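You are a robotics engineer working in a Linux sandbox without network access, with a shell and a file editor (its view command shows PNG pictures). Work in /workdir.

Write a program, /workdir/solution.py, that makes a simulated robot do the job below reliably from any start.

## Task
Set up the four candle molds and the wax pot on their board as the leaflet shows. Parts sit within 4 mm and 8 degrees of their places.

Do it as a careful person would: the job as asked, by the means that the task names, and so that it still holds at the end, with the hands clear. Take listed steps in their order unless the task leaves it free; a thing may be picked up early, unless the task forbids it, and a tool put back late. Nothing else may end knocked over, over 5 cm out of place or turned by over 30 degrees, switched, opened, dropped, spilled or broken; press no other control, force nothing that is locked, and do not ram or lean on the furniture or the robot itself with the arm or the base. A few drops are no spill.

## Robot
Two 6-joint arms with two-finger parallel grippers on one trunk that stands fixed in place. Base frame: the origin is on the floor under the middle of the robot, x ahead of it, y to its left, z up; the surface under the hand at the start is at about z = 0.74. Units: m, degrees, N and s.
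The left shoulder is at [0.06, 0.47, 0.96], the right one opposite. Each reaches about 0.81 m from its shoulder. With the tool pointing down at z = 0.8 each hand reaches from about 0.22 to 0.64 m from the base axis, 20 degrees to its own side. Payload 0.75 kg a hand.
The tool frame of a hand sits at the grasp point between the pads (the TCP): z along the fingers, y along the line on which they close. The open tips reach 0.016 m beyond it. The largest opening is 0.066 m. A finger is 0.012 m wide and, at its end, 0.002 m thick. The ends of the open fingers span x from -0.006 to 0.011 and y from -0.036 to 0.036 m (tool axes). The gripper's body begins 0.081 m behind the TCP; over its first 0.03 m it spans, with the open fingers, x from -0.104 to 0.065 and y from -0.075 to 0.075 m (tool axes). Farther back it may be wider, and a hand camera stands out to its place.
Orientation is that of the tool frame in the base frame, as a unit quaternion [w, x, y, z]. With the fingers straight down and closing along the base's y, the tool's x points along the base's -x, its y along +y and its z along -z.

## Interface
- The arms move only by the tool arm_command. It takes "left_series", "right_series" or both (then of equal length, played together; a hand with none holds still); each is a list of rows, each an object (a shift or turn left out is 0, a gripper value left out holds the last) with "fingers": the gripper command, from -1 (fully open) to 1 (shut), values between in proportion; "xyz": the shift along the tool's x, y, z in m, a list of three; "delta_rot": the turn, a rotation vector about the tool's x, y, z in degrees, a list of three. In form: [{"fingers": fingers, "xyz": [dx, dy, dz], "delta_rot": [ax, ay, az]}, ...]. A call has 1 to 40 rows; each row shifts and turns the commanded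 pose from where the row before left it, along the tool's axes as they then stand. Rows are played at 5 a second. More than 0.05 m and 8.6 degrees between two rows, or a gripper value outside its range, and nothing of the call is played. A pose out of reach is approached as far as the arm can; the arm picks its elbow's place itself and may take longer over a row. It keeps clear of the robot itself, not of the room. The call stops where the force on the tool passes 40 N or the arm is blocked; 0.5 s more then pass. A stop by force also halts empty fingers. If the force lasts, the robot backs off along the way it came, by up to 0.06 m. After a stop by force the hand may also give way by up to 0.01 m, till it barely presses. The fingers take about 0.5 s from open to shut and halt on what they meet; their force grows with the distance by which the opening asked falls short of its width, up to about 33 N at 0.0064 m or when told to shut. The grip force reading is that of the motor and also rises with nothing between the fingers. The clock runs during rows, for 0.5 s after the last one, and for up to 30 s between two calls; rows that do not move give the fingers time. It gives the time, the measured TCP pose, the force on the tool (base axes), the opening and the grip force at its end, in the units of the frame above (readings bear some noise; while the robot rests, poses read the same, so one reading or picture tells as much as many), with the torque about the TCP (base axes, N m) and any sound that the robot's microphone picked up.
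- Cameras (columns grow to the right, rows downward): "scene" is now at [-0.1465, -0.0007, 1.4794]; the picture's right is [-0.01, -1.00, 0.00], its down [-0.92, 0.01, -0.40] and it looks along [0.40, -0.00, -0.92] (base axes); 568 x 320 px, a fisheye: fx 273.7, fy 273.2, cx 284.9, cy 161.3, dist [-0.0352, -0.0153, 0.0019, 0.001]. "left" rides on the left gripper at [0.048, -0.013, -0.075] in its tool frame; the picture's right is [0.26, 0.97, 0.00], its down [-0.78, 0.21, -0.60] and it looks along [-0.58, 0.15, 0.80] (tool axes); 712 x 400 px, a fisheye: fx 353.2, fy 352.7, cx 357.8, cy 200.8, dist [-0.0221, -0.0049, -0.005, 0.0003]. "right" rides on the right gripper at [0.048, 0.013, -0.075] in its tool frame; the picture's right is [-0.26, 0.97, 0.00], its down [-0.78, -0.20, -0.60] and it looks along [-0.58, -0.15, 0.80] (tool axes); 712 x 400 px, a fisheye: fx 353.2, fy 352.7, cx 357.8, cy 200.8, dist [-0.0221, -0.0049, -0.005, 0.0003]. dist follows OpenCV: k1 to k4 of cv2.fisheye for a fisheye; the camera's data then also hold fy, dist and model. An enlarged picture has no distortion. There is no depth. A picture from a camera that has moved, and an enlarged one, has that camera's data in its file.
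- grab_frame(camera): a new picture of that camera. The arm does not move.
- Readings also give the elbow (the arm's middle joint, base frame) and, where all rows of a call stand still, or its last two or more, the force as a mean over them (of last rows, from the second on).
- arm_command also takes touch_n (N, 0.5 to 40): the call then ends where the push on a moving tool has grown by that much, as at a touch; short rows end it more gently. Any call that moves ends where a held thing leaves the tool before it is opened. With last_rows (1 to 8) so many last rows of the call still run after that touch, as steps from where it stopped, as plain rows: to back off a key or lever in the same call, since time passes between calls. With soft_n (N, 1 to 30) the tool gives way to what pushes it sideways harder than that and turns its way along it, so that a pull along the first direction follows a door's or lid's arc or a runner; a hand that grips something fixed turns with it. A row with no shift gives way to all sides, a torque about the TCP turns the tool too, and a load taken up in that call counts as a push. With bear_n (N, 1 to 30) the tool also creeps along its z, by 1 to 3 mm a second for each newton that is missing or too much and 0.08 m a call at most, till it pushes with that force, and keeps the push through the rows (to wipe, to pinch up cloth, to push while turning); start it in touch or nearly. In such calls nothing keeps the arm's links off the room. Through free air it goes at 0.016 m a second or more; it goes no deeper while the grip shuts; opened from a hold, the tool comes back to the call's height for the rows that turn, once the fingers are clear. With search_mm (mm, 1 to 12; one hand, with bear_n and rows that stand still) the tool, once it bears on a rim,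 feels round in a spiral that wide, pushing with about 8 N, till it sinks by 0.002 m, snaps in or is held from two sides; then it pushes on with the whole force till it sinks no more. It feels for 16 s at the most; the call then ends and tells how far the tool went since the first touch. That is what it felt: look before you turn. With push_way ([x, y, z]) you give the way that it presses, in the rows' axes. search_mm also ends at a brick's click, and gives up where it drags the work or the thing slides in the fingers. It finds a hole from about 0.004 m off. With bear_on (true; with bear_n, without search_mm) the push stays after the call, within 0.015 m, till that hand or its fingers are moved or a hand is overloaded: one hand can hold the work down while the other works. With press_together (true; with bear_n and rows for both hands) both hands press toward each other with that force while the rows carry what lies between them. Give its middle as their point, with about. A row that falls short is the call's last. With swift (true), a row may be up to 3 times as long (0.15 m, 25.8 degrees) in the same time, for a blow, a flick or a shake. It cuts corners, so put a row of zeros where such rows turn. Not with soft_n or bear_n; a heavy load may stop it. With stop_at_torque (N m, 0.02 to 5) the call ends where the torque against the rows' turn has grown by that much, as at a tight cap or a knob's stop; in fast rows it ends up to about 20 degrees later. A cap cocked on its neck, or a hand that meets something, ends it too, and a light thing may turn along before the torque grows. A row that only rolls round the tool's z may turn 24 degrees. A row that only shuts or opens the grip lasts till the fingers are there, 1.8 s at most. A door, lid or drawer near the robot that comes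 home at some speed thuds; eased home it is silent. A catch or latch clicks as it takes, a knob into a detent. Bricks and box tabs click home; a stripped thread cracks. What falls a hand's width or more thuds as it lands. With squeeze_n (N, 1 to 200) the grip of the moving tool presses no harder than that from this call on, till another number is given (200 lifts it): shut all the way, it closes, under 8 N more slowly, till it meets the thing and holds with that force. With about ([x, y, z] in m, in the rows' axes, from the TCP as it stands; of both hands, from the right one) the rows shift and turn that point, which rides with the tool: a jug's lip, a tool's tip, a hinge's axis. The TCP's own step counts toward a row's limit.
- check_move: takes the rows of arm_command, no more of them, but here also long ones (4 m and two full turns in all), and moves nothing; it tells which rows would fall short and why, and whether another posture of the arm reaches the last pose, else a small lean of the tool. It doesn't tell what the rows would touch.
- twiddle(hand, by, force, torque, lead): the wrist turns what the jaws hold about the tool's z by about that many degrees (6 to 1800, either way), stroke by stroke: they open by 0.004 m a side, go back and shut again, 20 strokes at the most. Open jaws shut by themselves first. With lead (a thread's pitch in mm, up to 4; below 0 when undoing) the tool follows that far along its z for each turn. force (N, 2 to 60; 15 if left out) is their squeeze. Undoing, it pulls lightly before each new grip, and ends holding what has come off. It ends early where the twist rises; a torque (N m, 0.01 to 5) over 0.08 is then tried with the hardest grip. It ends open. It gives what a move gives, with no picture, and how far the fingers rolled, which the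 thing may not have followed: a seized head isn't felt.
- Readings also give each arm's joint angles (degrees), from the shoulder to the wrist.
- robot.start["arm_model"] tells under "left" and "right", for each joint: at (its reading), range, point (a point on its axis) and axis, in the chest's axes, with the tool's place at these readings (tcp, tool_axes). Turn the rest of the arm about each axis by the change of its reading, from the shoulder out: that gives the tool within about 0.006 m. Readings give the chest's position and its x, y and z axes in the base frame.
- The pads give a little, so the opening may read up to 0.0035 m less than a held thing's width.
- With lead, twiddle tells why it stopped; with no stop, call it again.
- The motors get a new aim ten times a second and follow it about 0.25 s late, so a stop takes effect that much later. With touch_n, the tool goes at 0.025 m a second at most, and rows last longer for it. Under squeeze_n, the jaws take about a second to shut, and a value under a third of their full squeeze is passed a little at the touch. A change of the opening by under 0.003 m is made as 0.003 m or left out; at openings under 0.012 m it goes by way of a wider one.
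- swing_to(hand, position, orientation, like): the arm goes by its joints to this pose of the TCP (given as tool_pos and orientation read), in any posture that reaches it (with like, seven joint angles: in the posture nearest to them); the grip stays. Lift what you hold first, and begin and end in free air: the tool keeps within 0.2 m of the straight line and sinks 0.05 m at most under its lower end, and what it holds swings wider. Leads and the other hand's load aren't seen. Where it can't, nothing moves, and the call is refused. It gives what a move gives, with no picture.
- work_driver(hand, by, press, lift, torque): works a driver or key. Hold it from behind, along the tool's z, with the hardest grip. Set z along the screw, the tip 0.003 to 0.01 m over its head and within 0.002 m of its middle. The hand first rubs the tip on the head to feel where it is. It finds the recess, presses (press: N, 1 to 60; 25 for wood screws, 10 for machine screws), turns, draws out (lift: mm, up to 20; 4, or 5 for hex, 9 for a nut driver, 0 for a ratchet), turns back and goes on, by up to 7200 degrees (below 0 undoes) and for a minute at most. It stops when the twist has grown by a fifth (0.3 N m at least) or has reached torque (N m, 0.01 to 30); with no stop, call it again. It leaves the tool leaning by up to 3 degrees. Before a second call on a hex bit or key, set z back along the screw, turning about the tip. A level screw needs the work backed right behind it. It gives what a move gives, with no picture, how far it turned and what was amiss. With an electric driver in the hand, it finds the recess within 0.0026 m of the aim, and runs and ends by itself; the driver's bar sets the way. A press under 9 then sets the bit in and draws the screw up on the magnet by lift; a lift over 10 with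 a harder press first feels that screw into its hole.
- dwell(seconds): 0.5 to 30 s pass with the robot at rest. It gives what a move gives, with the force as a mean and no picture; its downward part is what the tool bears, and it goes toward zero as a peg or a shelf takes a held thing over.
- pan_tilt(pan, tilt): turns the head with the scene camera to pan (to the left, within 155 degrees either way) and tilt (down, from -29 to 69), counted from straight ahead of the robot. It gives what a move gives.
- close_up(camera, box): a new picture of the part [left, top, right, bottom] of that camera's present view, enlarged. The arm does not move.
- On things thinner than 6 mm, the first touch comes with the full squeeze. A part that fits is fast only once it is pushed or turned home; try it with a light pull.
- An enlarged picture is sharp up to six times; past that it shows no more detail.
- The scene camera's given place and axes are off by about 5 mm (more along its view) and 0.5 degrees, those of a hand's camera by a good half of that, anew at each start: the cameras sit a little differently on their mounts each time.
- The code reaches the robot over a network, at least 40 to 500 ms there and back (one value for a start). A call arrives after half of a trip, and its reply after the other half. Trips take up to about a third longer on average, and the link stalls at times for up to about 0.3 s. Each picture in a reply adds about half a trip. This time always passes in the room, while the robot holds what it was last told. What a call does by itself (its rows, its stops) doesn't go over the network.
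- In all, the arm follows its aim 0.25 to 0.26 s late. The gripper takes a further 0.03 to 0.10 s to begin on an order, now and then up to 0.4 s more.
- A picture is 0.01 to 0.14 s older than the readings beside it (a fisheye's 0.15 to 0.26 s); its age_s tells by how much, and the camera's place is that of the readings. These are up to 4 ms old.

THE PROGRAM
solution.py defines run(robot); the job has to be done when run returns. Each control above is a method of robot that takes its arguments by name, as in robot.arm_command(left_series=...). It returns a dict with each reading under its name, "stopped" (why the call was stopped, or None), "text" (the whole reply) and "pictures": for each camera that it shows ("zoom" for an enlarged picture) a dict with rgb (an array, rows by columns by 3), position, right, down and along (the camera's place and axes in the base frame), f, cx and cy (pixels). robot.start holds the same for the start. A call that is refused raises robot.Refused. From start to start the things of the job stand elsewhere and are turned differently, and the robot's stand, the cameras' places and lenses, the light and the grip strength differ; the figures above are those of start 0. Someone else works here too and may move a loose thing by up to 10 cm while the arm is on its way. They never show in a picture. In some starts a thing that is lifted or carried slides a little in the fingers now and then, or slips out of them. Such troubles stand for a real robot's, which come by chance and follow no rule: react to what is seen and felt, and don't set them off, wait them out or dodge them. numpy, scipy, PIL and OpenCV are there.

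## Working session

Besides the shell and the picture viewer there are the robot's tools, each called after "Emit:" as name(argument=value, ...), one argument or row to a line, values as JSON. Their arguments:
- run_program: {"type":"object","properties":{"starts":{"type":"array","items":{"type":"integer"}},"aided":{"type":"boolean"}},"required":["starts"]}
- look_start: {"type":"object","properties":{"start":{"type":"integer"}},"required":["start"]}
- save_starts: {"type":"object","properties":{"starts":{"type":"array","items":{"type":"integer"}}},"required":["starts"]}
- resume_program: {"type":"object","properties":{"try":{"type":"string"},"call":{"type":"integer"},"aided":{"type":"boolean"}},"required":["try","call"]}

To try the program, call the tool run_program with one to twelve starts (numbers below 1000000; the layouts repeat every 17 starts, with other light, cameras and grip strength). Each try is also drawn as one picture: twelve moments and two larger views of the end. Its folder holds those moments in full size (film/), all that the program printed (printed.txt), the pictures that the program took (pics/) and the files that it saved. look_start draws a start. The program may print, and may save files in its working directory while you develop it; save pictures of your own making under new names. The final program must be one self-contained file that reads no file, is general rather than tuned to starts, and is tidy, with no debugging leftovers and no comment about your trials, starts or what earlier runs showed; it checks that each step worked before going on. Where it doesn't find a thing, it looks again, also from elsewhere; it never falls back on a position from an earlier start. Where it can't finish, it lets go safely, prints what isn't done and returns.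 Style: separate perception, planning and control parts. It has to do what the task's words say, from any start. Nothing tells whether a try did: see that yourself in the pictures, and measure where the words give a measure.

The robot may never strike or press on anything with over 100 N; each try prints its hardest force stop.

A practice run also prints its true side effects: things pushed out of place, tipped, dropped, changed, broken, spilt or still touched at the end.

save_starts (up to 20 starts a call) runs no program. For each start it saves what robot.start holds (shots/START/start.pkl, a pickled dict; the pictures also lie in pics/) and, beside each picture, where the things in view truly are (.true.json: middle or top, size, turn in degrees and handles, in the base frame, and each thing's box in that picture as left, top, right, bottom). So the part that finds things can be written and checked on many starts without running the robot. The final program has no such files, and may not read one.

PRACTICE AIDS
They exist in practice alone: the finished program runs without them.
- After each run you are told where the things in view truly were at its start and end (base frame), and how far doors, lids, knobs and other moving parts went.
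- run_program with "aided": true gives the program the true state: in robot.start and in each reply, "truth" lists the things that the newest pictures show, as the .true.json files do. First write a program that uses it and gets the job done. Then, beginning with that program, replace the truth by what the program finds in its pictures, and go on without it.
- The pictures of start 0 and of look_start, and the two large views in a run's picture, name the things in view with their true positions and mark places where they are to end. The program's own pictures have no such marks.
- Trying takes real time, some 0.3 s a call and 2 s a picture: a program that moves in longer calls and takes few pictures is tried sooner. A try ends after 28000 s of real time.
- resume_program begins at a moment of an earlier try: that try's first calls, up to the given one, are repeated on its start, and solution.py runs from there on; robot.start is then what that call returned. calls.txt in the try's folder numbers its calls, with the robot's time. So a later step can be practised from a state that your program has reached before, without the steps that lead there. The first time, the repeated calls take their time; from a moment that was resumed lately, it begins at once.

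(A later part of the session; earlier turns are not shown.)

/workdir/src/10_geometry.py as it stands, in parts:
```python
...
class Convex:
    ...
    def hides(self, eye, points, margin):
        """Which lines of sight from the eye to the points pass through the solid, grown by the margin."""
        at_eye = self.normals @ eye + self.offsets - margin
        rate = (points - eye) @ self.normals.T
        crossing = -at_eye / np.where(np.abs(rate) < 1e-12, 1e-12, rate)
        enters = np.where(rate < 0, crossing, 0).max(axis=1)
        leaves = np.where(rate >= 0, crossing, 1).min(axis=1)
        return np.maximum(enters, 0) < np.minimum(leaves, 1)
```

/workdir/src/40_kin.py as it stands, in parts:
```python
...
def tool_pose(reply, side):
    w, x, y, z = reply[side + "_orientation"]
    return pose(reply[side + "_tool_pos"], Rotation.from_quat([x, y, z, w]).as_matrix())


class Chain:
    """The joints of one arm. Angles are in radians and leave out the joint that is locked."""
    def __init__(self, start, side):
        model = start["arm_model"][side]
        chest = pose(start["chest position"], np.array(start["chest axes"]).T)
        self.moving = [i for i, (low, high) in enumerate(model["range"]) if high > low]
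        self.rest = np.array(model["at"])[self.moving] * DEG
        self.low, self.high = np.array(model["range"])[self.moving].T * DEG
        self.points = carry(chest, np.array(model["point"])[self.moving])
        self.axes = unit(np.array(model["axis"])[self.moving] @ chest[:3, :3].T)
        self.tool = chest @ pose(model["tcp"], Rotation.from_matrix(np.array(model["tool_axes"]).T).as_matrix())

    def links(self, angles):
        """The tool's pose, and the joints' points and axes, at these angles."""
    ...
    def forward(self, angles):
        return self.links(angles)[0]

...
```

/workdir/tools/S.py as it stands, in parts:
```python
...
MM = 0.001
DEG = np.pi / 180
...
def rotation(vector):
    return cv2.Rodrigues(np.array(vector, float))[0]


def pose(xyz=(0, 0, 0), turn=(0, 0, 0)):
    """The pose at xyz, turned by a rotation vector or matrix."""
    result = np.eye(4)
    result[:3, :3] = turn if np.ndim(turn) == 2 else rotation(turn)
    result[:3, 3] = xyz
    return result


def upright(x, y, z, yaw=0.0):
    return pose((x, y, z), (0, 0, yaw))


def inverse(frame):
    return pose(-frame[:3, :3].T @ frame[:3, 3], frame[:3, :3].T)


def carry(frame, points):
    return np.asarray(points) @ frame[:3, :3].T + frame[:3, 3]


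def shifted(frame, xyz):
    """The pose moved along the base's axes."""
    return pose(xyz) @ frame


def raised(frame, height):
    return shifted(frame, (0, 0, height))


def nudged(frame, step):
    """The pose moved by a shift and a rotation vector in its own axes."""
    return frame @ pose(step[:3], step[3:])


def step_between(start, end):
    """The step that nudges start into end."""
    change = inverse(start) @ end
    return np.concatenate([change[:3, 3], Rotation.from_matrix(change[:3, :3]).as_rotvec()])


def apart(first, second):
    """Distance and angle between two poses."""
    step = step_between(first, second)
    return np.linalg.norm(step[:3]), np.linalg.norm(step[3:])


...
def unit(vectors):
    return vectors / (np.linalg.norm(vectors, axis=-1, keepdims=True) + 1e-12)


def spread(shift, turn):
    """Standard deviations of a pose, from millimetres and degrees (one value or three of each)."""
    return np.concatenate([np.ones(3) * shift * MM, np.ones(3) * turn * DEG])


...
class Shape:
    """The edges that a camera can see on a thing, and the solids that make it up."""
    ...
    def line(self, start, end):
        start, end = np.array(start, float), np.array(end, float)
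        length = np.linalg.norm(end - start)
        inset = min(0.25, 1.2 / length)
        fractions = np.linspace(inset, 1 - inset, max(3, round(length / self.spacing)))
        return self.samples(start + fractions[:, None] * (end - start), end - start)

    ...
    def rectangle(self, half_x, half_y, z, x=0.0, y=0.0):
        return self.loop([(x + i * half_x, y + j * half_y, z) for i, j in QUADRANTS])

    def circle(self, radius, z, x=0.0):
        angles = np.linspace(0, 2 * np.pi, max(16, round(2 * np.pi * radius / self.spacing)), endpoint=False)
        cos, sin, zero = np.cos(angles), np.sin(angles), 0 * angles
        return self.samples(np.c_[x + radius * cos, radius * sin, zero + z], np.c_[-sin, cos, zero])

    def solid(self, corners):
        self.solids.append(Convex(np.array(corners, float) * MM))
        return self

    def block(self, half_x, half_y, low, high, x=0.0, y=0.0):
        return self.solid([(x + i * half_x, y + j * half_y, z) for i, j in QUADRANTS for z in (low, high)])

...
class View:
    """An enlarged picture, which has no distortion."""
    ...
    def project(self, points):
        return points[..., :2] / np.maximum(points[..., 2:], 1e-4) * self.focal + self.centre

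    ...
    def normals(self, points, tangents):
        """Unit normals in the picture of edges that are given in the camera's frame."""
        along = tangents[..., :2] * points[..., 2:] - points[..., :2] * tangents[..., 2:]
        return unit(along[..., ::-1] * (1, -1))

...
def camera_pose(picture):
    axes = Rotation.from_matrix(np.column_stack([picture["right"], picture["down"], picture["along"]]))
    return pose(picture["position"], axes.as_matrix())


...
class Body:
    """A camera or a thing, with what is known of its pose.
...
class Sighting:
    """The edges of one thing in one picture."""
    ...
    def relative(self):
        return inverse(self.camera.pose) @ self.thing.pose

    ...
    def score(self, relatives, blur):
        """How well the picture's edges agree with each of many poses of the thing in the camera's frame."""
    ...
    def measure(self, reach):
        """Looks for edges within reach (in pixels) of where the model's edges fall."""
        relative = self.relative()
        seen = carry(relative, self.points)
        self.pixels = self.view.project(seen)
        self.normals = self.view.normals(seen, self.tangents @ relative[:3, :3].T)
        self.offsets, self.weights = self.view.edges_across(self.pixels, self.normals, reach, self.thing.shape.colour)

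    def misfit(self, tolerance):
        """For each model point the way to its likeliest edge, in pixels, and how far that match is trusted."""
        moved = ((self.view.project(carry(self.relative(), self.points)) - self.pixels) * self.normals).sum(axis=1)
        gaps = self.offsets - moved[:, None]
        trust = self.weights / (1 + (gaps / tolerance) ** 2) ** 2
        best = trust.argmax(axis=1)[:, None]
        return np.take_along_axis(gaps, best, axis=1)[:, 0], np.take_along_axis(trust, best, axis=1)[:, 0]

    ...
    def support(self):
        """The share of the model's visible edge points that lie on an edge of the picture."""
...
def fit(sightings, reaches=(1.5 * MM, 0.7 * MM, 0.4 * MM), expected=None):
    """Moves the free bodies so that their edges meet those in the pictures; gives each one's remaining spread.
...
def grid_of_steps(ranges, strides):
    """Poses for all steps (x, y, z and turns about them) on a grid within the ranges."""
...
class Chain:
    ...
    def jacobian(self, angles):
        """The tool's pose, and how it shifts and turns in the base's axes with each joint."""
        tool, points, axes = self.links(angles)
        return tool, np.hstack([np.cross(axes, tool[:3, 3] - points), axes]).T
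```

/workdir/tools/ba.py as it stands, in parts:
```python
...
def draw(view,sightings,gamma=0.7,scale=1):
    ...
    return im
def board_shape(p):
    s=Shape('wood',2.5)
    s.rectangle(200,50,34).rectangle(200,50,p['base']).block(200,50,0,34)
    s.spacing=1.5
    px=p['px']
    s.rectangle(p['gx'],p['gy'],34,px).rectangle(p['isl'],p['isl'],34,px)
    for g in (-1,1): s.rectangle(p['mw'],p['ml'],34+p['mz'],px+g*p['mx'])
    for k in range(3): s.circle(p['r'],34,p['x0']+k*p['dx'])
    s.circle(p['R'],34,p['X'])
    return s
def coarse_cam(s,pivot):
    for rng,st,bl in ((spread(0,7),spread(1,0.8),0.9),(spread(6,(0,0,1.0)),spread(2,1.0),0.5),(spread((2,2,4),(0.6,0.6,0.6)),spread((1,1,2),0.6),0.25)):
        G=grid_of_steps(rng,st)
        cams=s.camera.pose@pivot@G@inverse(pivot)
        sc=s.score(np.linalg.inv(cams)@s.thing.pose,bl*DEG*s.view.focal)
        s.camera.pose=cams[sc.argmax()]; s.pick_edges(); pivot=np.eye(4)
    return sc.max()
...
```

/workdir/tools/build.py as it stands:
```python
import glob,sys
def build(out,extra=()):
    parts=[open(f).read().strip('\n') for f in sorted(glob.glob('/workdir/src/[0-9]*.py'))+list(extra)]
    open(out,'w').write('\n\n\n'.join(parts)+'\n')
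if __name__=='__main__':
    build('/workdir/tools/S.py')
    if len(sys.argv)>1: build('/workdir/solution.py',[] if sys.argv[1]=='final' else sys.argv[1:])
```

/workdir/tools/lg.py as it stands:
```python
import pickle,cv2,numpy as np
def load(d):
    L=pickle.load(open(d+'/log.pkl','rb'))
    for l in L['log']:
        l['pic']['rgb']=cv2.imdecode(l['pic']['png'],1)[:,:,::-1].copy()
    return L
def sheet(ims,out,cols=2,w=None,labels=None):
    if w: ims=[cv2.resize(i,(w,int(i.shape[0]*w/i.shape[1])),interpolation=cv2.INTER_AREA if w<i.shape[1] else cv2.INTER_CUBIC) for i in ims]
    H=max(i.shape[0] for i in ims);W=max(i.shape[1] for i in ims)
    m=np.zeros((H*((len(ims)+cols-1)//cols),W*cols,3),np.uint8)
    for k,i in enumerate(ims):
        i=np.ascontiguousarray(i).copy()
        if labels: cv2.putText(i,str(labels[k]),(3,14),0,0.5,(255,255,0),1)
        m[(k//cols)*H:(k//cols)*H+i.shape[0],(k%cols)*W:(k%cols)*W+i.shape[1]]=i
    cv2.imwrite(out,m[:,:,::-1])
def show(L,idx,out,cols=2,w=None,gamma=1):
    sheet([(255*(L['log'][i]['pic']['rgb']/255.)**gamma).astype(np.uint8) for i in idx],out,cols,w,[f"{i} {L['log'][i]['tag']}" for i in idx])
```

```bash
cd /workdir/src; cat >> 40_kin.py <<'EOF'

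    def measure_links(self):
        """Finds the measures that the closed-form inverse needs, from the posture with a level forearm."""
        tool, points, axes = self.links(np.array([0, 0, 90, 0, 90, 0]) * DEG)
        self.shoulder, self.upper_arm = points[1], (points[2] - points[1])[[0, 2]]
        self.forearm, self.hand = np.linalg.norm(points[4] - points[2]), np.linalg.norm(tool[:3, 3] - points[4])
        self.signs = np.sign(axes[np.arange(6), [2, 1, 1, 0, 1, 2]]) * (1, 1, 1, 1, 1, -1)

    def solve(self, tools):
        """Joint angles, with the elbow up and the wrist bent down, for one or many poses; NaN if out of reach."""
        wrist = tools[..., :3, 3] - self.hand * tools[..., :3, 2] - self.shoulder
        out, up = np.hypot(wrist[..., 0], wrist[..., 1]), wrist[..., 2]
        span, upper = np.hypot(out, up), np.linalg.norm(self.upper_arm)
        opening = (upper ** 2 + span ** 2 - self.forearm ** 2) / (2 * upper * span)
        rise = np.arctan2(up, out) + np.arccos(np.where(np.abs(opening) < 1, opening, np.nan))
        pan = np.arctan2(wrist[..., 1], wrist[..., 0])
        lift = np.arctan2(self.upper_arm[1], self.upper_arm[0]) - rise
        pitch = np.arctan2(upper * np.sin(rise) - up, out - upper * np.cos(rise))
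        along = np.stack([np.cos(pan) * np.cos(pitch), np.sin(pan) * np.cos(pitch), -np.sin(pitch)], axis=-1)
        side = np.stack([-np.sin(pan), np.cos(pan), 0 * pan], axis=-1)
        seen = np.stack([along, side, np.cross(along, side)], axis=-2) @ tools[..., :3, :3]
        roll = np.arctan2(seen[..., 1, 2], -seen[..., 2, 2])
        bend = np.arccos(np.clip(seen[..., 0, 2], -1, 1))
        spin = np.arctan2(seen[..., 0, 1], -seen[..., 0, 0])
        return np.stack([pan, lift, pitch - lift + np.pi / 2, roll, bend, spin], axis=-1) * self.signs
EOF
python3 - <<'EOF'
s=open('40_kin.py').read()
s=s.replace('''np.array(model["tool_axes"]).T).as_matrix())
''','''np.array(model["tool_axes"]).T).as_matrix())
        self.measure_links()
''')
open('40_kin.py','w').write(s)
EOF
cd ../tools; python3 build.py; python3 - <<'EOF'
from ba import *
L=load('../runs/006_start1')
for h in ('left','right'):
    c=Chain(L['start'],h);print(c.shoulder,c.upper_arm,c.forearm,c.hand,c.signs)
    for l in L['log'][::6]:
        print(np.array(l['r'][h+'_joint angles'])[c.moving]-c.solve(tool_pose(l['r'],h))/DEG)
EOF
cat > exp2.py <<'EOF'
import pickle
class X:
    def __init__(s,robot):
        s.robot=robot; s.r=robot.start; s.log=[]; s.moves=[]
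        s.start=dict(robot.start)
        s.ch={h:Chain(robot.start,h) for h in('left','right')}
        s.aim={h:tool_pose(s.r,h) for h in s.ch}
    def play(s,h,path,fingers=None,**kw):
        rows=[]
        for T in path:
            d=step_between(s.aim[h],T); s.aim[h]=T
            rows.append({'xyz':d[:3].tolist(),'delta_rot':(d[3:]/DEG).tolist()})
        if fingers is not None: rows[0]['fingers']=fingers
        for i in range(0,len(rows),40):
            s.r=s.robot.arm_command(**{h+'_series':rows[i:i+40]},**kw)
        s.moves.append(dict(h=h,path=np.array(path),r={k:v for k,v in s.r.items() if k not in('pictures','truth')}))
        if s.r['stopped'] or 'short' in s.r['text']: print(s.r['stopped'],s.r['text'][:300])
    def jpath(s,h,T):
        c=s.ch[h];a=c.solve(s.aim[h]);b=c.solve(T)
        for n in range(1,100):
            P=[c.forward(a+(b-a)*k/n) for k in range(1,n)]+[T]
            if all(d<0.04 and t<8*DEG for d,t in (apart(p,q) for p,q in zip([s.aim[h]]+P,P))): return P
    def go(s,h,T): s.play(h,s.jpath(h,T))
    def shot(s,cam,box=None,tag=''):
        r=s.robot.grab_frame(camera=cam) if box is None else s.robot.close_up(camera=cam,box=[int(b) for b in box])
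        p=dict(r['pictures'][cam if box is None else 'zoom'])
        p['png']=cv2.imencode('.png',p.pop('rgb')[:,:,::-1])[1]
        s.log.append(dict(cam=cam,box=box,tag=tag,pic=p,move=len(s.moves)-1,r={k:v for k,v in s.r.items() if k!='pictures'}))
    def save(s): pickle.dump(dict(start=s.start,log=s.log,moves=s.moves),open('log.pkl','wb'))
DOWN=pose(turn=np.diag([-1.,1,-1]))
EOF
cat > exp3.py <<'EOF'
def run(robot):
    x=X(robot);rng=np.random.default_rng(0)
    b=[t for t in robot.start['truth'] if t['name']=='mold board'][0]
    B=upright(*b['centre'][:2],0.768,b['yaw']*DEG)
    park={'left':shifted(DOWN,(0.35,0.45,1.0)),'right':shifted(DOWN,(0.35,-0.45,1.0))}
    for h in park: x.go(h,park[h])
    for h,sg in (('left',1),('right',-1)):
        c=x.ch[h];M=inverse(tool_pose(robot.start,h))@camera_pose(robot.start['pictures'][h]);n=0
        while n<26:
            tl=rng.uniform(0,40)*DEG;az=rng.uniform(0,2*np.pi)
            R=rotation((tl*np.cos(az),tl*np.sin(az),0))@rotation((0,0,rng.uniform(-150,150)*DEG))@DOWN[:3,:3]
            P=carry(B,(-sg*rng.uniform(0.0,0.15),0,0));d=R@M[:3,:3]@np.array([0,-0.3,0.95])
            T=pose(P-d*rng.uniform(0.18,0.36)-R@M[:3,3],R);q=c.solve(T)/DEG
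            if not(np.isfinite(q).all() and q[1]<65 and q[2]>22 and 30<q[4]<118 and abs(q[5])<165 and abs(q[3])<80 and T[2,3]>0.86 and T[0,3]<0.56): continue
            path=x.jpath(h,T)
            if min(p[2,3] for p in path)<0.86 or max(p[0,3] for p in path)>0.58: continue
            x.play(h,path);x.play(h,[T]);x.shot(h,[177,0,537,360],'far');n+=1
            if n%2==0:
                for k in range(4):
                    T2=c.forward(c.solve(T)+rng.normal(0,0.7,6)*DEG)
                    x.play(h,[T2]*2)
                    if k%2: x.shot(h,[177,0,537,360],'near')
        x.go(h,raised(park[h],0.03))
    x.save()
EOF
python3 build.py exp2.py exp3.py
```

```text
[0.06 0.47 0.96] [0.06 0.3 ] 0.3000229062696315 0.1997253576631187 [-1.  1.  1. -1.  1. -1.]
[ 0.012  0.036 -0.075  0.101  0.186 -0.171]
[-0.012 -0.105  0.268 -0.142 -0.21  -0.131]
[-0.024    nan    nan    nan    nan    nan]
[-0.013 -0.472  0.896  0.091 -0.448 -0.002]
[-0.     0.009 -0.026 -0.099  0.055  0.06 ]
[ 0.017  0.088 -0.018 -0.036  0.048 -0.104]
[-0.019 -0.004  0.016 -0.036  0.106 -0.041]
[ 0.003 -0.071  0.048 -0.036  0.04  -0.019]
[ 0.06 -0.47  0.96] [0.06 0.3 ] 0.2999980570725558 0.19971853793229222 [1. 1. 1. 1. 1. 1.]
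[ 0.142  0.112 -0.022 -0.012  0.015  0.151]
[-0.021  0.049 -0.114 -0.003  0.085 -0.127]
[-0.009  0.081 -0.063  0.107  0.117 -0.118]
[ 0.024  0.146 -0.083  0.     0.095 -0.064]
[ 0.022  0.074 -0.067  0.001  0.051 -0.067]
[ 0.057  0.106 -0.223 -0.107  0.186 -0.014]
[ 0.062  0.167 -0.161 -1.92  -0.057  1.883]
[ 0.02   0.038 -0.116  0.061  0.021 -0.071]
```

Emit:
run_program(
  starts=[13,10],
  aided=true,
)

```text
start 13: the program ran to its end; ended at 338 s after 316 calls; force stops 0; side effects: none; picture: runs/008_start13/film.png
truly, at the start (base frame, m): mold board middle [0.49, -0.05, 0.757], turned -90.0 degrees; floor seal middle [0.317, 0.042, 0.748], turned -18.0 degrees; side panel middle [0.489, 0.355, 0.794], turned -3.0 degrees; side panel middle [0.486, 0.313, 0.794], turned -3.0 degrees; side panel middle [0.484, 0.271, 0.794], turned -3.0 degrees; side panel middle [0.481, 0.229, 0.794], turned -3.0 degrees; clamp collar middle [0.338, 0.133, 0.752], turned -96.0 degrees; long bridge middle [0.613, 0.284, 0.749], turned -77.0 degrees; long wick pin middle [0.348, 0.306, 0.801], turned -82.0 degrees; votive mold middle [0.345, -0.419, 0.765], turned 154.0 degrees; short wick pin middle [0.639, 0.092, 0.78], turned 60.0 degrees; wick bar middle [0.383, -0.161, 0.749], turned 96.0 degrees; votive mold middle [0.667, -0.428, 0.765], turned -38.0 degrees; short wick pin middle [0.375, -0.239, 0.78], turned -98.0 degrees; wick bar middle [0.413, -0.012, 0.749], turned 80.0 degrees; votive mold middle [0.556, -0.553, 0.765], turned -15.0 degrees
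truly, at the end (base frame, m): mold board middle [0.49, -0.05, 0.757], turned -90.0 degrees; floor seal middle [0.317, 0.042, 0.748], turned -18.0 degrees; side panel middle [0.489, 0.355, 0.794], turned -3.0 degrees; side panel middle [0.486, 0.313, 0.794], turned -3.0 degrees; side panel middle [0.484, 0.271, 0.794], turned -3.0 degrees; side panel middle [0.481, 0.229, 0.794], turned -3.0 degrees; clamp collar middle [0.338, 0.133, 0.752], turned -96.0 degrees; long bridge middle [0.613, 0.284, 0.749], turned -77.0 degrees; long wick pin middle [0.348, 0.306, 0.801], turned -82.0 degrees; votive mold middle [0.345, -0.419, 0.765], turned 154.0 degrees; short wick pin middle [0.639, 0.092, 0.78], turned 60.0 degrees; wick bar middle [0.383, -0.161, 0.749], turned 96.0 degrees; votive mold middle [0.667, -0.428, 0.765], turned -38.0 degrees; short wick pin middle [0.375, -0.239, 0.78], turned -98.0 degrees; wick bar middle [0.413, -0.012, 0.749], turned 80.0 degrees; votive mold middle [0.556, -0.553, 0.765], turned -15.0 degrees

start 10: the program ran to its end; ended at 395 s after 317 calls; force stops 0; side effects: none; picture: runs/008_start10/film.png
truly, at the start (base frame, m): mold board middle [0.445, 0.056, 0.757], turned -92.0 degrees; floor seal middle [0.315, 0.058, 0.748], turned -88.0 degrees; side panel middle [0.456, 0.464, 0.794], turned -20.0 degrees; side panel middle [0.441, 0.424, 0.794], turned -20.0 degrees; side panel middle [0.427, 0.385, 0.794], turned -20.0 degrees; side panel middle [0.412, 0.345, 0.794], turned -20.0 degrees; clamp collar middle [0.301, 0.246, 0.752], turned 171.0 degrees; long bridge middle [0.298, 0.344, 0.749], turned 178.0 degrees; long wick pin middle [0.289, 0.445, 0.801], turned -76.0 degrees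; votive mold middle [0.443, -0.222, 0.765], turned 11.0 degrees; short wick pin middle [0.33, -0.027, 0.78], turned 97.0 degrees; wick bar middle [0.342, 0.152, 0.749], turned 60.0 degrees; votive mold middle [0.322, -0.258, 0.765], turned -22.0 degrees; short wick pin middle [0.564, -0.106, 0.78], turned -137.0 degrees; wick bar middle [0.558, -0.311, 0.749], turned 108.0 degrees; votive mold middle [0.444, -0.362, 0.765], turned -156.0 degrees
truly, at the end (base frame, m): mold board middle [0.445, 0.056, 0.757], turned -92.0 degrees; floor seal middle [0.315, 0.058, 0.748], turned -88.0 degrees; side panel middle [0.456, 0.464, 0.794], turned -20.0 degrees; side panel middle [0.441, 0.424, 0.794], turned -20.0 degrees; side panel middle [0.427, 0.385, 0.794], turned -20.0 degrees; side panel middle [0.412, 0.345, 0.794], turned -20.0 degrees; clamp collar middle [0.301, 0.246, 0.752], turned 171.0 degrees; long bridge middle [0.298, 0.344, 0.749], turned 178.0 degrees; long wick pin middle [0.289, 0.445, 0.801], turned -76.0 degrees; votive mold middle [0.443, -0.222, 0.765], turned 11.0 degrees; short wick pin middle [0.33, -0.027, 0.78], turned 97.0 degrees; wick bar middle [0.342, 0.152, 0.749], turned 60.0 degrees; votive mold middle [0.322, -0.258, 0.765], turned -22.0 degrees; short wick pin middle [0.564, -0.106, 0.78], turned -137.0 degrees; wick bar middle [0.558, -0.311, 0.749], turned 108.0 degrees; votive mold middle [0.444, -0.362, 0.765], turned -156.0 degrees
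```

```bash
ls /workdir/runs; ls -la --time-style=full-iso /workdir/runs/00[89]*/{solution.py,log.pkl}
```

```text
002_start1
003_start1
004_start1
005_start1
006_start1
007_start1
008_start10
008_start13
-rw-r--r-- 1 agent agent 78367003 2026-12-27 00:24:22.949114913 +0000 /workdir/runs/008_start10/log.pkl
-rw-r--r-- 1 agent agent    27741 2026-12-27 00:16:46.116723948 +0000 /workdir/runs/008_start10/solution.py
-rw-r--r-- 1 agent agent 68946687 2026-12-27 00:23:59.782381415 +0000 /workdir/runs/008_start13/log.pkl
-rw-r--r-- 1 agent agent    27741 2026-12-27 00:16:46.220174202 +0000 /workdir/runs/008_start13/solution.py
```

```bash
cd /workdir/tools; df -h /workdir | tail -1; cat > t6.py <<'EOF'
from ba import *
from scipy.optimize import least_squares
L=load('../runs/007_start1')
MOUNT={'left':pose((0.0482,-0.013,-0.0748),np.array([-31.11,-23.94,72.45])*DEG),'right':pose((0.0482,0.0127,-0.0746),np.array([-25.64,-33.32,100.81])*DEG)}
v=View(L['log'][10]['pic']);k=712/520
def pr(P,g,w): return v.project(carry(inverse(MOUNT['left']),np.array([P[0],g*(P[1]+w/2),P[2]])*MM))/k
W={10:66.1,13:32.9,14:17.1}
def tri(obs): 
    r=least_squares(lambda P:np.concatenate([pr(P,g,W[i])-uv for i,g,uv in obs]),[0,0,10]);print(r.x,np.abs(r.fun).max());return r.x
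A=tri([(10,-1,(152,163)),(13,-1,(213,178)),(14,-1,(241,184)),(10,1,(380,219)),(13,1,(328,207)),(14,1,(301,200))])
B=tri([(10,-1,(150,196)),(13,-1,(208,210)),(10,1,(365,245)),(13,1,(315,235)),(14,1,(289,229))])
def lin(P0,obs):
    def f(x):
        out=[]
        for i,g,uv in obs:
            a=pr(P0,g,W[i]);b=pr([x[0],x[1],-30],g,W[i]);d=unit(b-a);e=np.array(uv)-a;out.append(d[0]*e[1]-d[1]*e[0])
        return out
    r=least_squares(f,[0,5]);print(r.x,np.abs(r.fun).max());return r.x
C=lin(B,[(10,-1,(0,482)),(13,-1,(92,520)),(10,1,(421,520)),(13,1,(345,520)),(14,1,(310,520))])
D=lin(A+[0,1,0],[(10,-1,(0,175)),(13,-1,(0,218)),(14,-1,(60,235)),(10,1,(520,295)),(13,1,(520,322)),(14,1,(500,328))])
print('inner near');lin(A,[(13,-1,(140,259)),(14,-1,(196,273)),(13,1,(450,327)),(14,1,(398,316))])
print('bulge'); W[16]=0
tri([(13,-1,(140,259)),(14,-1,(196,273)),(13,1,(450,327)),(14,1,(398,316)),(16,1,(338,304))])
print('base near inner');tri([(13,-1,(25,414)),(14,-1,(131,427)),(16,-1,(246,443))])
print('hole tip');tri([(10,-1,(122,214)),(13,-1,(193,232)),(10,1,(394,275)),(13,1,(335,262)),(14,1,(306,255))])
EOF
python3 t6.py
```

```text
/dev/vda        252G  1.8G   80G   3% /
[ 8.317  0.125 13.961] 1.1655241478339065
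[-1.46  -0.249 13.681] 0.9405913355170412
[-17.005   4.119] 3.076645357381402
[17.349 20.33 ] 1.0586984195114084
inner near
[17.181  4.519] 2.393724806776582
bulge
[ 19.878   5.209 -40.985] 4.560848974713679
base near inner
[ 20.743   7.296 -61.312] 3.6080337163350293
hole tip
[ 2.283  1.632 -4.489] 1.2711746498015088
```

```bash
cd /workdir/tools; cat > t7.py <<'EOF'
from ba import *
L=load('../runs/007_start1')
MOUNT={'left':pose((0.0482,-0.013,-0.0748),np.array([-31.11,-23.94,72.45])*DEG),'right':pose((0.0482,0.0127,-0.0746),np.array([-25.64,-33.32,100.81])*DEG)}
def fingers(p,w):
    s=Shape(None,1.0)
    for g in(-1,1):
        f=lambda x,y,z:(x,g*(y+w/2),z)
        A=f(p['xa'],0,16);B=f(p['xb'],p['yb'],16+p['zb'])
        s.line(A,B)
        if g*np.sign(p['side'])<0 or w>25: s.line(B,f(p['xc'],p['yc'],-28))
        s.line(f(p['xa'],p['yo'],16),f(p['xd'],p['yd'],-20))
    return s
from scipy.optimize import least_squares
par=dict(xa=7.4,xb=-2.4,yb=0,zb=0,xc=-18,yc=4.3,yo=1.5,xd=14.8,yd=16.8,side=0)
names=[k for k in par if k not in('side','xa')]
data=[(i,L['log'][i]) for i in (10,12,13,18,20,21)]
views={i:View(l['pic']) for i,l in data}
x=np.r_[[par[k] for k in names],0.9,0,-2,0,0,0,0,0,0,0,0,0]
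def mk(x,l,i):
    p=dict(par,**dict(zip(names,x)));h=l['cam'];o=x[len(names):][(0 if h=='left' else 6):][:6]
    return Sighting(views[i],Body(MOUNT[h]),Body(pose(o[:3]*MM,o[3:]*DEG),fingers(p,l['r'][h+'_width']*1000)))
for i,l in data[3:4]:
    s=mk(x,l,i);G=grid_of_steps(spread(8,0),spread(0.7,1));C=s.thing.pose@G;b=C[s.score(inverse(s.camera.pose)@C,5).argmax()];x[-6:-3]=b[:3,3]*1000;print(x[-6:])
for reach in (10,6,3,3):
    ms=[]
    for i,l in data:
        s=mk(x,l,i);s.measure(reach+2);gap,tr=s.misfit(reach);ms.append((s.points,s.pixels+gap[:,None]*s.normals,s.normals,np.sqrt(tr)))
    from scipy.spatial import cKDTree
    idx=[cKDTree(mk(x,l,i).thing.shape.points).query(m[0])[1] for (i,l),m in zip(data,ms)]
    n0=[len(mk(x,l,i).thing.shape.points) for i,l in data]
    def res(y):
        out=[]
        for (i,l),m,k in zip(data,ms,idx):
            s=mk(y,l,i);P=s.thing.shape.points;T=s.thing.shape.tangents;k=cKDTree(P).query(m[0])[1]
            c=carry(s.relative(),P[k]);n=s.view.normals(c,T[k]@s.relative()[:3,:3].T)
            out.append(((s.view.project(c)-m[1])*n).sum(1)*m[3])
        o=y[len(names):]
        return np.r_[np.concatenate(out),o[3:6]/0.1,o[9:]/0.1,y[2]*5,y[1]*5]
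    r=least_squares(res,x,loss='soft_l1',f_scale=0.5,diff_step=None);x=r.x
    print(dict(zip(names,x.round(2).tolist())),x[len(names):],np.sqrt(np.mean(r.fun**2)))
sheet([draw(views[i],[mk(x,l,i)])[150:550] for i,l in (data[0],data[5])],'../view/a.png',2)
EOF
python3 t7.py
```

```text
[ 3.5  0.  -2.1  0.   0.   0. ]
{'xb': -2.36, 'yb': -0.05, 'zb': -0.04, 'xc': -18.15, 'yc': 4.37, 'yo': 2.26, 'xd': 14.75, 'yd': 17.74} [ 0.332  0.072 -1.084  0.122 -0.016  0.122  3.186  0.089 -2.186 -0.087  0.014 -0.203] 0.17785009958130105
{'xb': -2.36, 'yb': -0.04, 'zb': -0.03, 'xc': -18.11, 'yc': 4.35, 'yo': 2.27, 'xd': 14.77, 'yd': 17.72} [ 0.322  0.068 -1.078  0.108 -0.018  0.113  3.179  0.093 -2.183 -0.074  0.017 -0.195] 0.15897956160386628
{'xb': -2.36, 'yb': -0.04, 'zb': -0.03, 'xc': -18.1, 'yc': 4.35, 'yo': 2.28, 'xd': 14.77, 'yd': 17.72} [ 0.321  0.068 -1.078  0.106 -0.018  0.113  3.179  0.094 -2.184 -0.072  0.017 -0.194] 0.15874425133825462
{'xb': -2.36, 'yb': -0.04, 'zb': -0.03, 'xc': -18.1, 'yc': 4.35, 'yo': 2.28, 'xd': 14.77, 'yd': 17.72} [ 0.321  0.068 -1.078  0.106 -0.019  0.112  3.179  0.094 -2.184 -0.072  0.017 -0.194] 0.15864802068393888
```

View /workdir/view/a.png

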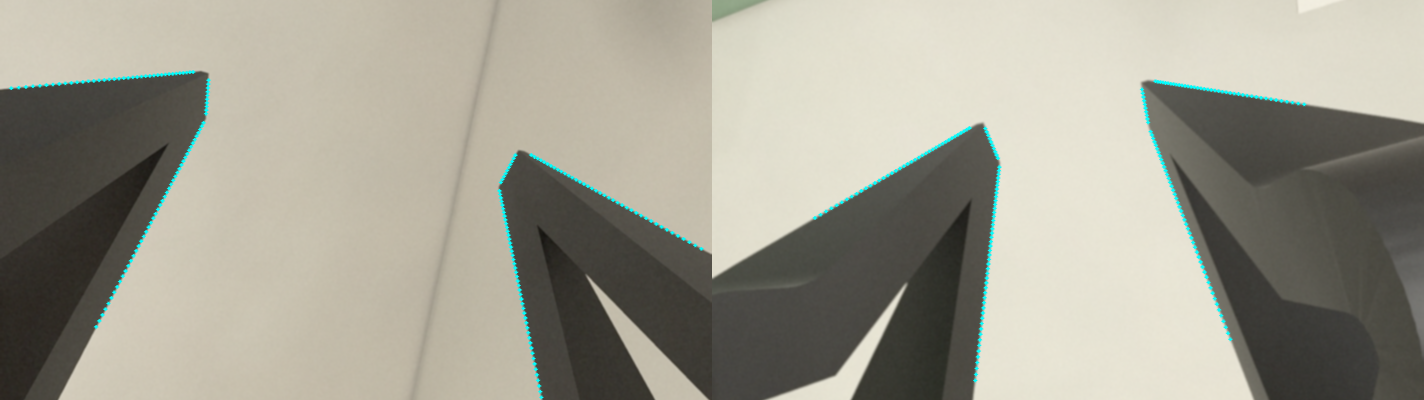

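```bash
cd /workdir/src; cat > 21_models.py <<'EOF'
# Hue range in degrees and saturation range, after white balance on the table.
COLOURS = {"wood": ((15, 48), (0.25, 1)), "green": ((80, 160), (0.2, 1)), "red": ((-15, 18), (0.45, 1)),
           "blue": ((190, 235), (0.3, 1)), "brass": ((32, 58), (0.4, 1)), "brown": ((5, 38), (0.2, 1))}

BOARD_TOP, BOARD_FLOOR = 28, 8
PILLAR_X, POCKET_XS, POT_X = -150, (-62, 6, 74), 152
FINGER_TIP = np.array([2.5, 0, 16]) * MM


def board_shape():
    shape = Shape("wood", 2.5).rectangle(200, 50, BOARD_TOP).rectangle(200, 50, 2).block(200, 50, 0, BOARD_TOP - 1.2)
    shape.spacing = 1.8
    shape.rectangle(30.6, 30.6, BOARD_TOP, PILLAR_X).rectangle(29.6, 29.6, BOARD_TOP - 1, PILLAR_X)
    shape.rectangle(24.95, 24.95, BOARD_TOP - 0.3, PILLAR_X)
    for side in (-1, 1):
        shape.rectangle(5.55, 20, BOARD_TOP + 0.15, PILLAR_X + side * 38.5)
    for x in POCKET_XS:
        shape.circle(22.1, BOARD_TOP, x)
    return shape.circle(28.4, BOARD_TOP, POT_X)


def finger_edges(width):
    """The outline of both fingers as the hand's own camera sees them when they are wide open."""
    shape = Shape(None, 1.0)
    for side in (-1, 1):
        gap, mirror = np.array([0, width / MM / 2, 0]), np.array([1, side, 1])
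        for start, end in (((7.4, 0, 16), (-2.4, 0, 16)), ((-2.4, 0, 16), (-18.1, 4.35, -28)),
                           ((7.4, 2.28, 16), (14.8, 17.7, -20))):
            shape.line((gap + start) * mirror, (gap + end) * mirror)
    return shape


def hand_shape(width, camera_y):
    """The fingers at an opening, the rail, the camera, its bracket and the wrist, in the tool's frame."""
    blade = [(x, y, 16) for x in (-2.4, 7.4) for y in (0, 2.3)] + [(x, y, -41) for x in (-23, 19.5) for y in (5.3, 26.5)]
    root = [(x, y, z) for x, z in ((-23, -41), (20, -40), (28, -46), (28, -56), (21, -76), (-28, -76), (-28, -56))
            for y in (5, 27)]
    shape = Shape()
    for side in (-1, 1):
        for piece in (blade, root):
            shape.solid((np.array(piece) + (0, width / MM / 2, 0)) * (1, side, 1))
    shape.block(31, 77, -112, -76).block(17, 18, -100, -67, 50, camera_y / MM)
    return shape.block(43, 28, -150, -92, -63).block(36, 36, -235, -112)
EOF
cd ../tools; python3 build.py; cat > t8.py <<'EOF'
from ba import *
import pickle,sys,json
MOUNT={'left':pose((0.0482,-0.013,-0.0748),np.array([-31.11,-23.94,72.45])*DEG),'right':pose((0.0482,0.0127,-0.0746),np.array([-25.64,-33.32,100.81])*DEG)}
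for run in sys.argv[1:]:
    L=pickle.load(open(f'../runs/{run}/log.pkl','rb'))
    b=[t for t in L['start']['truth'] if t['name']=='mold board'][0]
    board=Body(upright(*b['centre'][:2],0.74,b['yaw']*DEG),board_shape());out=[];mount={};prev=None
    for i,l in enumerate(L['log']):
        h=l['cam'];v=View(dict(l['pic'],rgb=cv2.imdecode(l['pic']['png'],1)[:,:,::-1]))
        f=Body(np.eye(4),finger_edges(l['r'][h+'_width']),spread(3,0.3));s=Sighting(v,Body(MOUNT[h]),f)
        if h not in mount:
            C=grid_of_steps(spread(8,0),spread(0.8,1));f.pose=C[s.score(inverse(s.camera.pose)@C,5).argmax()];fit([s]);mount[h]=inverse(f.pose)@MOUNT[h];print(h,step_between(np.eye(4),f.pose)*1000,s.support())
        cam=Body(v.read_pose.copy(),spread=spread(20,5))
        hand=Body(cam.pose@inverse(mount[h]),hand_shape(0.066,mount[h][1,3]))
        s=Sighting(v,cam,board)
        if l['tag']=='near': cam.pose=nudged(v.read_pose,prev)
        else: coarse_cam(s,np.eye(4))
        hand.pose=cam.pose@inverse(mount[h]);s.blockers=[hand]
        fit([s],reaches=(3*MM,2*MM));hand.pose=cam.pose@inverse(mount[h]);sd=fit([s],reaches=(1.5*MM,0.7*MM,0.4*MM))[cam]
        prev=step_between(v.read_pose,cam.pose);su=s.support()
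        out.append(dict(h=h,read=v.read_pose,cam=cam.pose,sd=sd,support=su,move=l['move'],tag=l['tag'],r=l['r']))
    print([round(o['support'],2) for o in out])
    pickle.dump(dict(out=out,mount=mount,start={k:v for k,v in L['start'].items() if k!='pictures'},moves=L['moves'],board=board.pose),open(f'cal_{run}.pkl','wb'))
EOF
python3 t8.py 008_start13 & python3 t8.py 008_start10; wait
```

```text
Traceback (most recent call last):
  File "/workdir/tools/t8.py", line 7, in <module>
    board=Body(upright(*b['centre'][:2],0.74,b['yaw']*DEG),board_shape());out=[];mount={};prev=None
                                                           ~~~~~~~~~~~^^
TypeError: board_shape() missing 1 required positional argument: 'p'
Traceback (most recent call last):
  File "/workdir/tools/t8.py", line 7, in <module>
    board=Body(upright(*b['centre'][:2],0.74,b['yaw']*DEG),board_shape());out=[];mount={};prev=None
                                                           ~~~~~~~~~~~^^
TypeError: board_shape() missing 1 required positional argument: 'p'
```

```bash
cd /workdir/tools; sed -i 's/^def board_shape(p)/def old_board_shape(p)/' ba.py; export OMP_NUM_THREADS=1; python3 t8.py 008_start13 & python3 t8.py 008_start10; wait
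cat > t9.py <<'EOF'
from ba import *
import pickle,sys
from scipy.optimize import least_squares
for run in sys.argv[1:]:
  D=pickle.load(open(f'cal_{run}.pkl','rb'))
  for h in('left','right'):
    c=Chain(D['start'],h);O=[o for o in D['out'] if o['h']==h and o['support']>0.8]
    M=Rotation.from_matrix([(inverse(tool_pose(o['r'],h))@o['read'])[:3,:3] for o in O]).mean().as_matrix()
    M=pose(np.mean([(inverse(tool_pose(o['r'],h))@o['read'])[:3,3] for o in O],0),M)
    print(run,h,len(O),'sd',np.median([o['sd'] for o in O],0)*[1e3,1e3,1e3,57,57,57])
    for o in O[:22]:
        q=np.array(o['r'][h+'_joint angles'])[c.moving]*DEG
        T,J=c.jacobian(q);A=o['read']@inverse(M);B=o['cam']@inverse(D['mount'][h])
        e=np.r_[B[:3,3]-A[:3,3],Rotation.from_matrix(B[:3,:3]@A[:3,:3].T).as_rotvec()]
        print(o['tag'],(q/DEG).round(0),(e*[1e3,1e3,1e3,57.3,57.3,57.3]).round(1),(np.linalg.solve(J,e)/DEG).round(2))
EOF
python3 t9.py 008_start10
```

```text
left [-0.424 -0.518 -0.641  0.66  -1.522  0.472] 1.0
right [ 0.099  0.549  2.214 -3.384  2.167  5.191] 0.994535519125683
[0.0, 0.0, 0.0, 0.0, 0.0, 0.0, 0.0, 0.0, 0.0, 0.0, 0.0, 0.0, 0.0, 0.0, 0.0, 0.0, 0.0, 0.0, 0.0, 0.0, 0.0, 0.0, 0.0, 0.0, 0.0, 0.0, 0.0, 0.0, 0.0, 0.0, 0.0, 0.0, 0.0, 0.0, 0.0, 0.0, 0.0, 0.0, 0.0, 0.0, 0.0, 0.0, 0.0, 0.0, 0.0, 0.0, 0.0, 0.0, 0.0, 0.0, 0.0, 0.0, 0.0, 0.0, 0.0, 0.0, 0.0, 0.0, 0.0, 0.0, 0.0, 0.0, 0.0, 0.0, 0.0, 0.0, 0.0, 0.0, 0.0, 0.0, 0.0, 0.0, 0.0, 0.0, 0.0, 0.0, 0.0, 0.0, 0.0, 0.0, 0.0, 0.0, 0.0, 0.0, 0.0, 0.0, 0.0, 0.0, 0.0, 0.0, 0.0, 0.0, 0.0, 0.0, 0.0, 0.0, 0.0, 0.0, 0.0, 0.0, 0.0, 0.0, 0.0, 0.0]
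left [ 2.582 -2.974 -1.633  0.673  0.55   0.584] 1.0
right [ 3.145  0.24  -4.094 -2.164  1.755  1.169] 1.0
[0.0, 0.0, 0.0, 0.0, 0.0, 0.0, 0.0, 0.0, 0.0, 0.0, 0.0, 0.0, 0.0, 0.0, 0.0, 0.0, 0.0, 0.0, 0.0, 0.0, 0.0, 0.0, 0.0, 0.0, 0.0, 0.0, 0.0, 0.0, 0.0, 0.0, 0.0, 0.0, 0.0, 0.0, 0.0, 0.0, 0.0, 0.0, 0.0, 0.0, 0.0, 0.0, 0.0, 0.0, 0.0, 0.0, 0.0, 0.0, 0.0, 0.0, 0.0, 0.0, 0.0, 0.0, 0.0, 0.0, 0.0, 0.0, 0.0, 0.0, 0.0, 0.0, 0.0, 0.0, 0.0, 0.0, 0.0, 0.0, 0.0, 0.0, 0.0, 0.0, 0.0, 0.0, 0.0, 0.0, 0.0, 0.0, 0.0, 0.0, 0.0, 0.0, 0.0, 0.0, 0.0, 0.0, 0.0, 0.0, 0.0, 0.0, 0.0, 0.0, 0.0, 0.0, 0.0, 0.0, 0.0, 0.0, 0.0, 0.0, 0.0, 0.0, 0.0, 0.0]Traceback (most recent call last):
  File "/workdir/tools/t9.py", line 8, in <module>
    M=Rotation.from_matrix([(inverse(tool_pose(o['r'],h))@o['read'])[:3,:3] for o in O]).mean().as_matrix()
      ~~~~~~~~~~~~~~~~~~~~^^^^^^^^^^^^^^^^^^^^^^^^^^^^^^^^^^^^^^^^^^^^^^^^^^^^^^^^^^^^^^
  File "scipy/spatial/transform/_rotation.pyx", line 1128, in scipy.spatial.transform._rotation.Rotation.from_matrix
ValueError: Expected `matrix` to have shape (3, 3) or (N, 3, 3), got (0,)
```

```bash
cd /workdir/tools; python3 - <<'EOF'
s=open('../src/10_geometry.py').read()
s=s.replace("return np.maximum(enters, 0) < np.minimum(leaves, 1)","return (enters > 0) & (enters < np.minimum(leaves, 1))")
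s=s.replace("Which lines of sight from the eye to the points pass through the solid, grown by the margin.","Which lines of sight from the eye to the points enter the solid, grown by the margin.")
open('../src/10_geometry.py','w').write(s)
EOF
python3 build.py; export OMP_NUM_THREADS=1; python3 t8.py 008_start13 | cut -c1-400 & python3 t8.py 008_start10 | cut -c1-400; wait; python3 t9.py 008_start10
```

```text
left [-0.424 -0.518 -0.641  0.66  -1.522  0.472] 1.0
right [ 0.099  0.549  2.214 -3.384  2.167  5.191] 0.994535519125683
[0.9, 0.94, 0.95, 0.97, 0.89, 0.92, 0.93, 0.93, 0.89, 0.94, 0.95, 0.94, 0.94, 0.91, 0.9, 0.91, 0.92, 0.98, 0.99, 0.98, 1.0, 0.92, 0.91, 0.91, 0.94, 0.86, 0.86, 0.87, 0.98, 0.88, 0.89, 0.89, 0.93, 0.95, 0.95, 0.95, 0.91, 0.97, 0.97, 0.95, 0.86, 0.94, 0.93, 0.94, 0.87, 0.92, 0.93, 0.91, 0.87, 0.87, 0.85, 0.85, 1.0, 1.0, 1.0, 1.0, 1.0, 1.0, 1.0, 1.0, 1.0, 0.95, 0.96, 0.97, 1.0, 1.0, 1.0, 1.0, 1.0, 0.
left [ 2.582 -2.974 -1.633  0.673  0.55   0.584] 1.0
right [ 3.145  0.24  -4.094 -2.164  1.755  1.169] 1.0
[0.88, 0.83, 0.81, 0.75, 0.84, 0.83, 0.83, 0.84, 0.8, 0.93, 0.93, 0.93, 0.87, 0.95, 0.93, 0.95, 0.95, 0.9, 0.9, 0.9, 0.87, 0.89, 0.89, 0.89, 0.95, 0.85, 0.85, 0.86, 0.92, 0.92, 0.91, 0.91, 1.0, 0.96, 0.97, 0.96, 0.88, 0.91, 0.89, 0.91, 0.84, 0.98, 0.97, 0.98, 0.92, 0.9, 0.89, 0.9, 0.87, 0.81, 0.81, 0.81, 0.94, 0.94, 0.86, 0.96, 0.99, 0.92, 0.91, 0.92, 0.94, 0.93, 0.93, 0.94, 0.94, 0.97, 0.96, 0.97
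008_start10 left 52 sd [0.828 0.897 0.276 0.194 0.16  0.083]
far [ 40. -12. 123.  13.  34. 100.] [-2.  -3.3  2.6  0.8 -2.8 -2.3] [ 1.27 -0.58  0.5  -2.01 -1.47 -0.74]
far [52. 37. 61. -7. 83. 65.] [-1.8 -4.  -0.5 -0.3 -0.8 -3.1] [ 0.61 -0.44  0.9  -0.52 -1.51 -2.26]
near [52. 37. 60. -7. 83. 65.] [-1.4 -3.8 -0.5 -0.3 -0.9 -3.1] [ 0.58 -0.39  0.83 -0.56 -1.46 -2.29]
near [52. 38. 60. -6. 84. 66.] [-1.7 -4.1 -0.5 -0.4 -0.8 -3.1] [ 0.61 -0.42  0.86 -0.52 -1.49 -2.28]
far [ 48.  36.  76. -16.  73. -28.] [-1.6 -2.9  0.1  0.1 -0.4 -3.3] [ 0.6  -0.47  0.89 -0.72 -1.23 -2.24]
far [38. 44. 52.  0. 97. 23.] [-2.2 -2.  -1.6 -0.8 -0.9 -2.8] [ 0.53 -1.24  2.42 -0.48 -2.35 -2.35]
near [38. 45. 53.  1. 96. 24.] [-2.3 -2.1 -1.4 -0.8 -1.  -2.8] [ 0.54 -1.23  2.38 -0.51 -2.32 -2.34]
near [39. 45. 54.  1. 96. 23.] [-2.3 -2.2 -1.5 -0.8 -0.9 -2.8] [ 0.56 -1.19  2.29 -0.5  -2.29 -2.31]
far [  59.   18.   86.  -25.   57. -161.] [-0.2 -5.2  2.3  0.6 -1.  -3.3] [ 0.33  0.01 -0.19 -0.32 -0.92 -2.87]
far [ 31.  51.  27.  21.  97. 164.] [-0.4 -2.2 -0.8 -0.7 -2.7 -2. ] [ 0.45 -3.61  7.01 -0.99 -5.05 -3.78]
near [ 32.  51.  28.  22.  97. 165.] [-0.6 -2.2 -0.8 -0.8 -2.7 -2. ] [ 0.45 -3.56  6.89 -0.97 -5.01 -3.78]
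near [ 30.  51.  26.  21.  97. 164.] [-0.4 -2.  -0.9 -0.5 -2.7 -2. ] [ 0.43 -3.85  7.53 -0.98 -5.28 -3.85]
far [ 50.  22.  92. -17.  64.  95.] [-2.9 -4.8 -0.1  0.1 -0.6 -3.4] [ 0.84 -0.36  0.72 -0.65 -1.25 -2.01]
far [ 43.  22.  89.   6.  50. 144.] [-1.6 -2.9  0.6  0.2 -2.5 -2.8] [ 0.75 -0.66  1.24 -1.13 -2.15 -2.05]
near [ 43.  22.  89.   6.  48. 144.] [-1.1 -3.1  0.9  0.2 -2.6 -2.8] [ 0.7  -0.61  1.13 -1.09 -2.14 -2.04]
near [ 43.  22.  89.   6.  50. 144.] [-1.2 -3.3  1.   0.1 -2.5 -2.8] [ 0.72 -0.59  1.06 -1.04 -2.06 -2.04]
far [ 73.  21.  90. -36.  76. 134.] [-3.8 -7.1 -0.9  0.8  0.  -3.3] [ 0.9   0.34 -0.22 -0.53 -0.74 -2.19]
far [ 67.  36.  61. -29.  92.  -7.] [-2.1 -4.5 -0.2  0.7 -0.  -3.1] [ 0.67  0.01  0.17 -0.68 -0.78 -2.34]
near [ 68.  37.  61. -30.  91.  -7.] [-2.1 -4.6 -0.2  0.8 -0.  -3.1] [ 0.66  0.08  0.06 -0.69 -0.71 -2.35]
near [ 67.  37.  61. -30.  92.  -7.] [-2.3 -4.6 -0.1  0.7 -0.  -3.1] [ 0.7   0.02  0.15 -0.7  -0.74 -2.3 ]
far [ 50.  26.  95. -20.  48. -35.] [-2.8 -3.7  1.   0.6 -1.  -3.4] [ 0.75 -0.41  0.75 -1.1  -1.08 -1.83]
far [45. 36. 68. -3. 75. 86.] [-1.3 -3.5 -0.7 -0.4 -1.  -3.1] [ 0.56 -0.49  1.03 -0.49 -1.66 -2.36]
008_start10 right 52 sd [0.991 0.874 0.345 0.189 0.179 0.091]
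far [ 53.  37.  54.  -2.  79. 121.] [ 0.6 -2.5  1.3 -0.   1.  -0.7] [-0.46  0.17 -0.65  0.76  1.14  0.24]
far [ 53.  37.  72.  -1.  45. 152.] [ 1.3 -2.1  0.9  0.1  1.5 -0.8] [-0.56  0.17 -0.74  1.44  1.36 -0.29]
near [ 52.  38.  72.  -1.  45. 153.] [ 1.2 -1.7  0.6  0.1  1.4 -0.8] [-0.51  0.24 -0.8   1.35  1.31 -0.19]
near [ 53.  38.  72.   0.  45. 152.] [ 1.1 -2.1  0.8  0.1  1.5 -0.8] [-0.54  0.17 -0.7   1.4   1.34 -0.24]
far [51. 19. 92.  1. 50. 63.] [ 1.4 -2.7  0.8  0.1  1.6 -0.8] [-0.81  0.2  -0.68  1.54  1.41 -0.57]
far [ 70.  35.  68. -29.  82.  29.] [ 1.4 -5.1  1.9  0.3  0.8 -1.2] [-0.65 -0.67  0.52  0.92  0.3   0.2 ]
near [ 69.  35.  67. -29.  81.  28.] [ 1.8 -5.1  1.7  0.3  0.9 -1.2] [-0.72 -0.58  0.4   0.98  0.35  0.12]
near [ 69.  36.  68. -29.  81.  28.] [ 1.4 -4.9  2.2  0.2  0.8 -1.2] [-0.65 -0.6   0.36  0.91  0.42  0.13]
far [46. 42. 60.  0. 78. 76.] [ 0.7 -2.1  1.5 -0.1  1.1 -0.8] [-0.5   0.4  -1.01  0.8   1.46  0.16]
far [ 32.  47.  47.  37.  74. 156.] [ 0.7 -1.1  1.6 -0.1  1.4 -0. ] [-0.33  1.07 -2.22  0.37  2.14  1.19]
near [ 33.  47.  47.  36.  74. 156.] [ 0.3 -0.8  1.8 -0.1  1.4 -0. ] [-0.28  1.01 -2.14  0.34  2.11  1.23]
near [ 32.  47.  46.  36.  74. 157.] [ 0.5 -1.   1.6 -0.1  1.4 -0. ] [-0.31  1.06 -2.22  0.36  2.14  1.19]
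far [ 57.  10. 100. -10.  55.  54.] [ 2.1 -3.6  1.1  0.   1.5 -1. ] [-1.01  0.05 -0.57  1.61  1.19 -0.77]
far [ 59.  23.  88. -19.  63.  47.] [ 1.5 -3.8  1.   0.2  1.1 -1.1] [-0.77 -0.15 -0.22  1.2   0.73 -0.33]
near [ 59.  24.  88. -20.  63.  48.] [ 1.5 -4.   0.9  0.2  1.  -1.1] [-0.76 -0.18 -0.13  1.13  0.66 -0.26]
near [ 59.  24.  87. -20.  62.  46.] [ 2.  -4.1  0.8  0.1  1.1 -1.2] [-0.82 -0.12 -0.23  1.21  0.72 -0.35]
far [  35.   49.   44.   12.   92. -112.] [ 0.6 -1.8  1.6 -0.4  1.  -0.5] [-0.3   0.92 -1.94  0.3   2.    0.62]
far [  27.   47.   63.   34.   78. -106.] [ 1.3 -0.9  1.6 -0.2  1.6 -0.1] [-0.32  1.07 -2.08  0.2   2.27  1.11]
near [  28.   47.   63.   33.   78. -106.] [ 1.2 -1.1  1.5 -0.2  1.5 -0.1] [-0.32  0.98 -1.91  0.2   2.17  1.02]
near [  27.   47.   63.   32.   78. -107.] [ 1.5 -0.8  1.7 -0.1  1.5 -0.2] [-0.32  1.03 -2.04  0.24  2.2   1.01]
far [36. 46. 45. 30. 86. 71.] [-0.1 -1.8  2.  -0.1  1.4 -0.1] [-0.37  0.77 -1.62  0.66  1.92  0.82]
far [ 34.  61.  31.  23. 101.  45.] [ 0.8 -1.9  2.3 -0.3  1.5 -0.3] [-0.39  2.08 -4.18  0.85  3.31  1.28]
```

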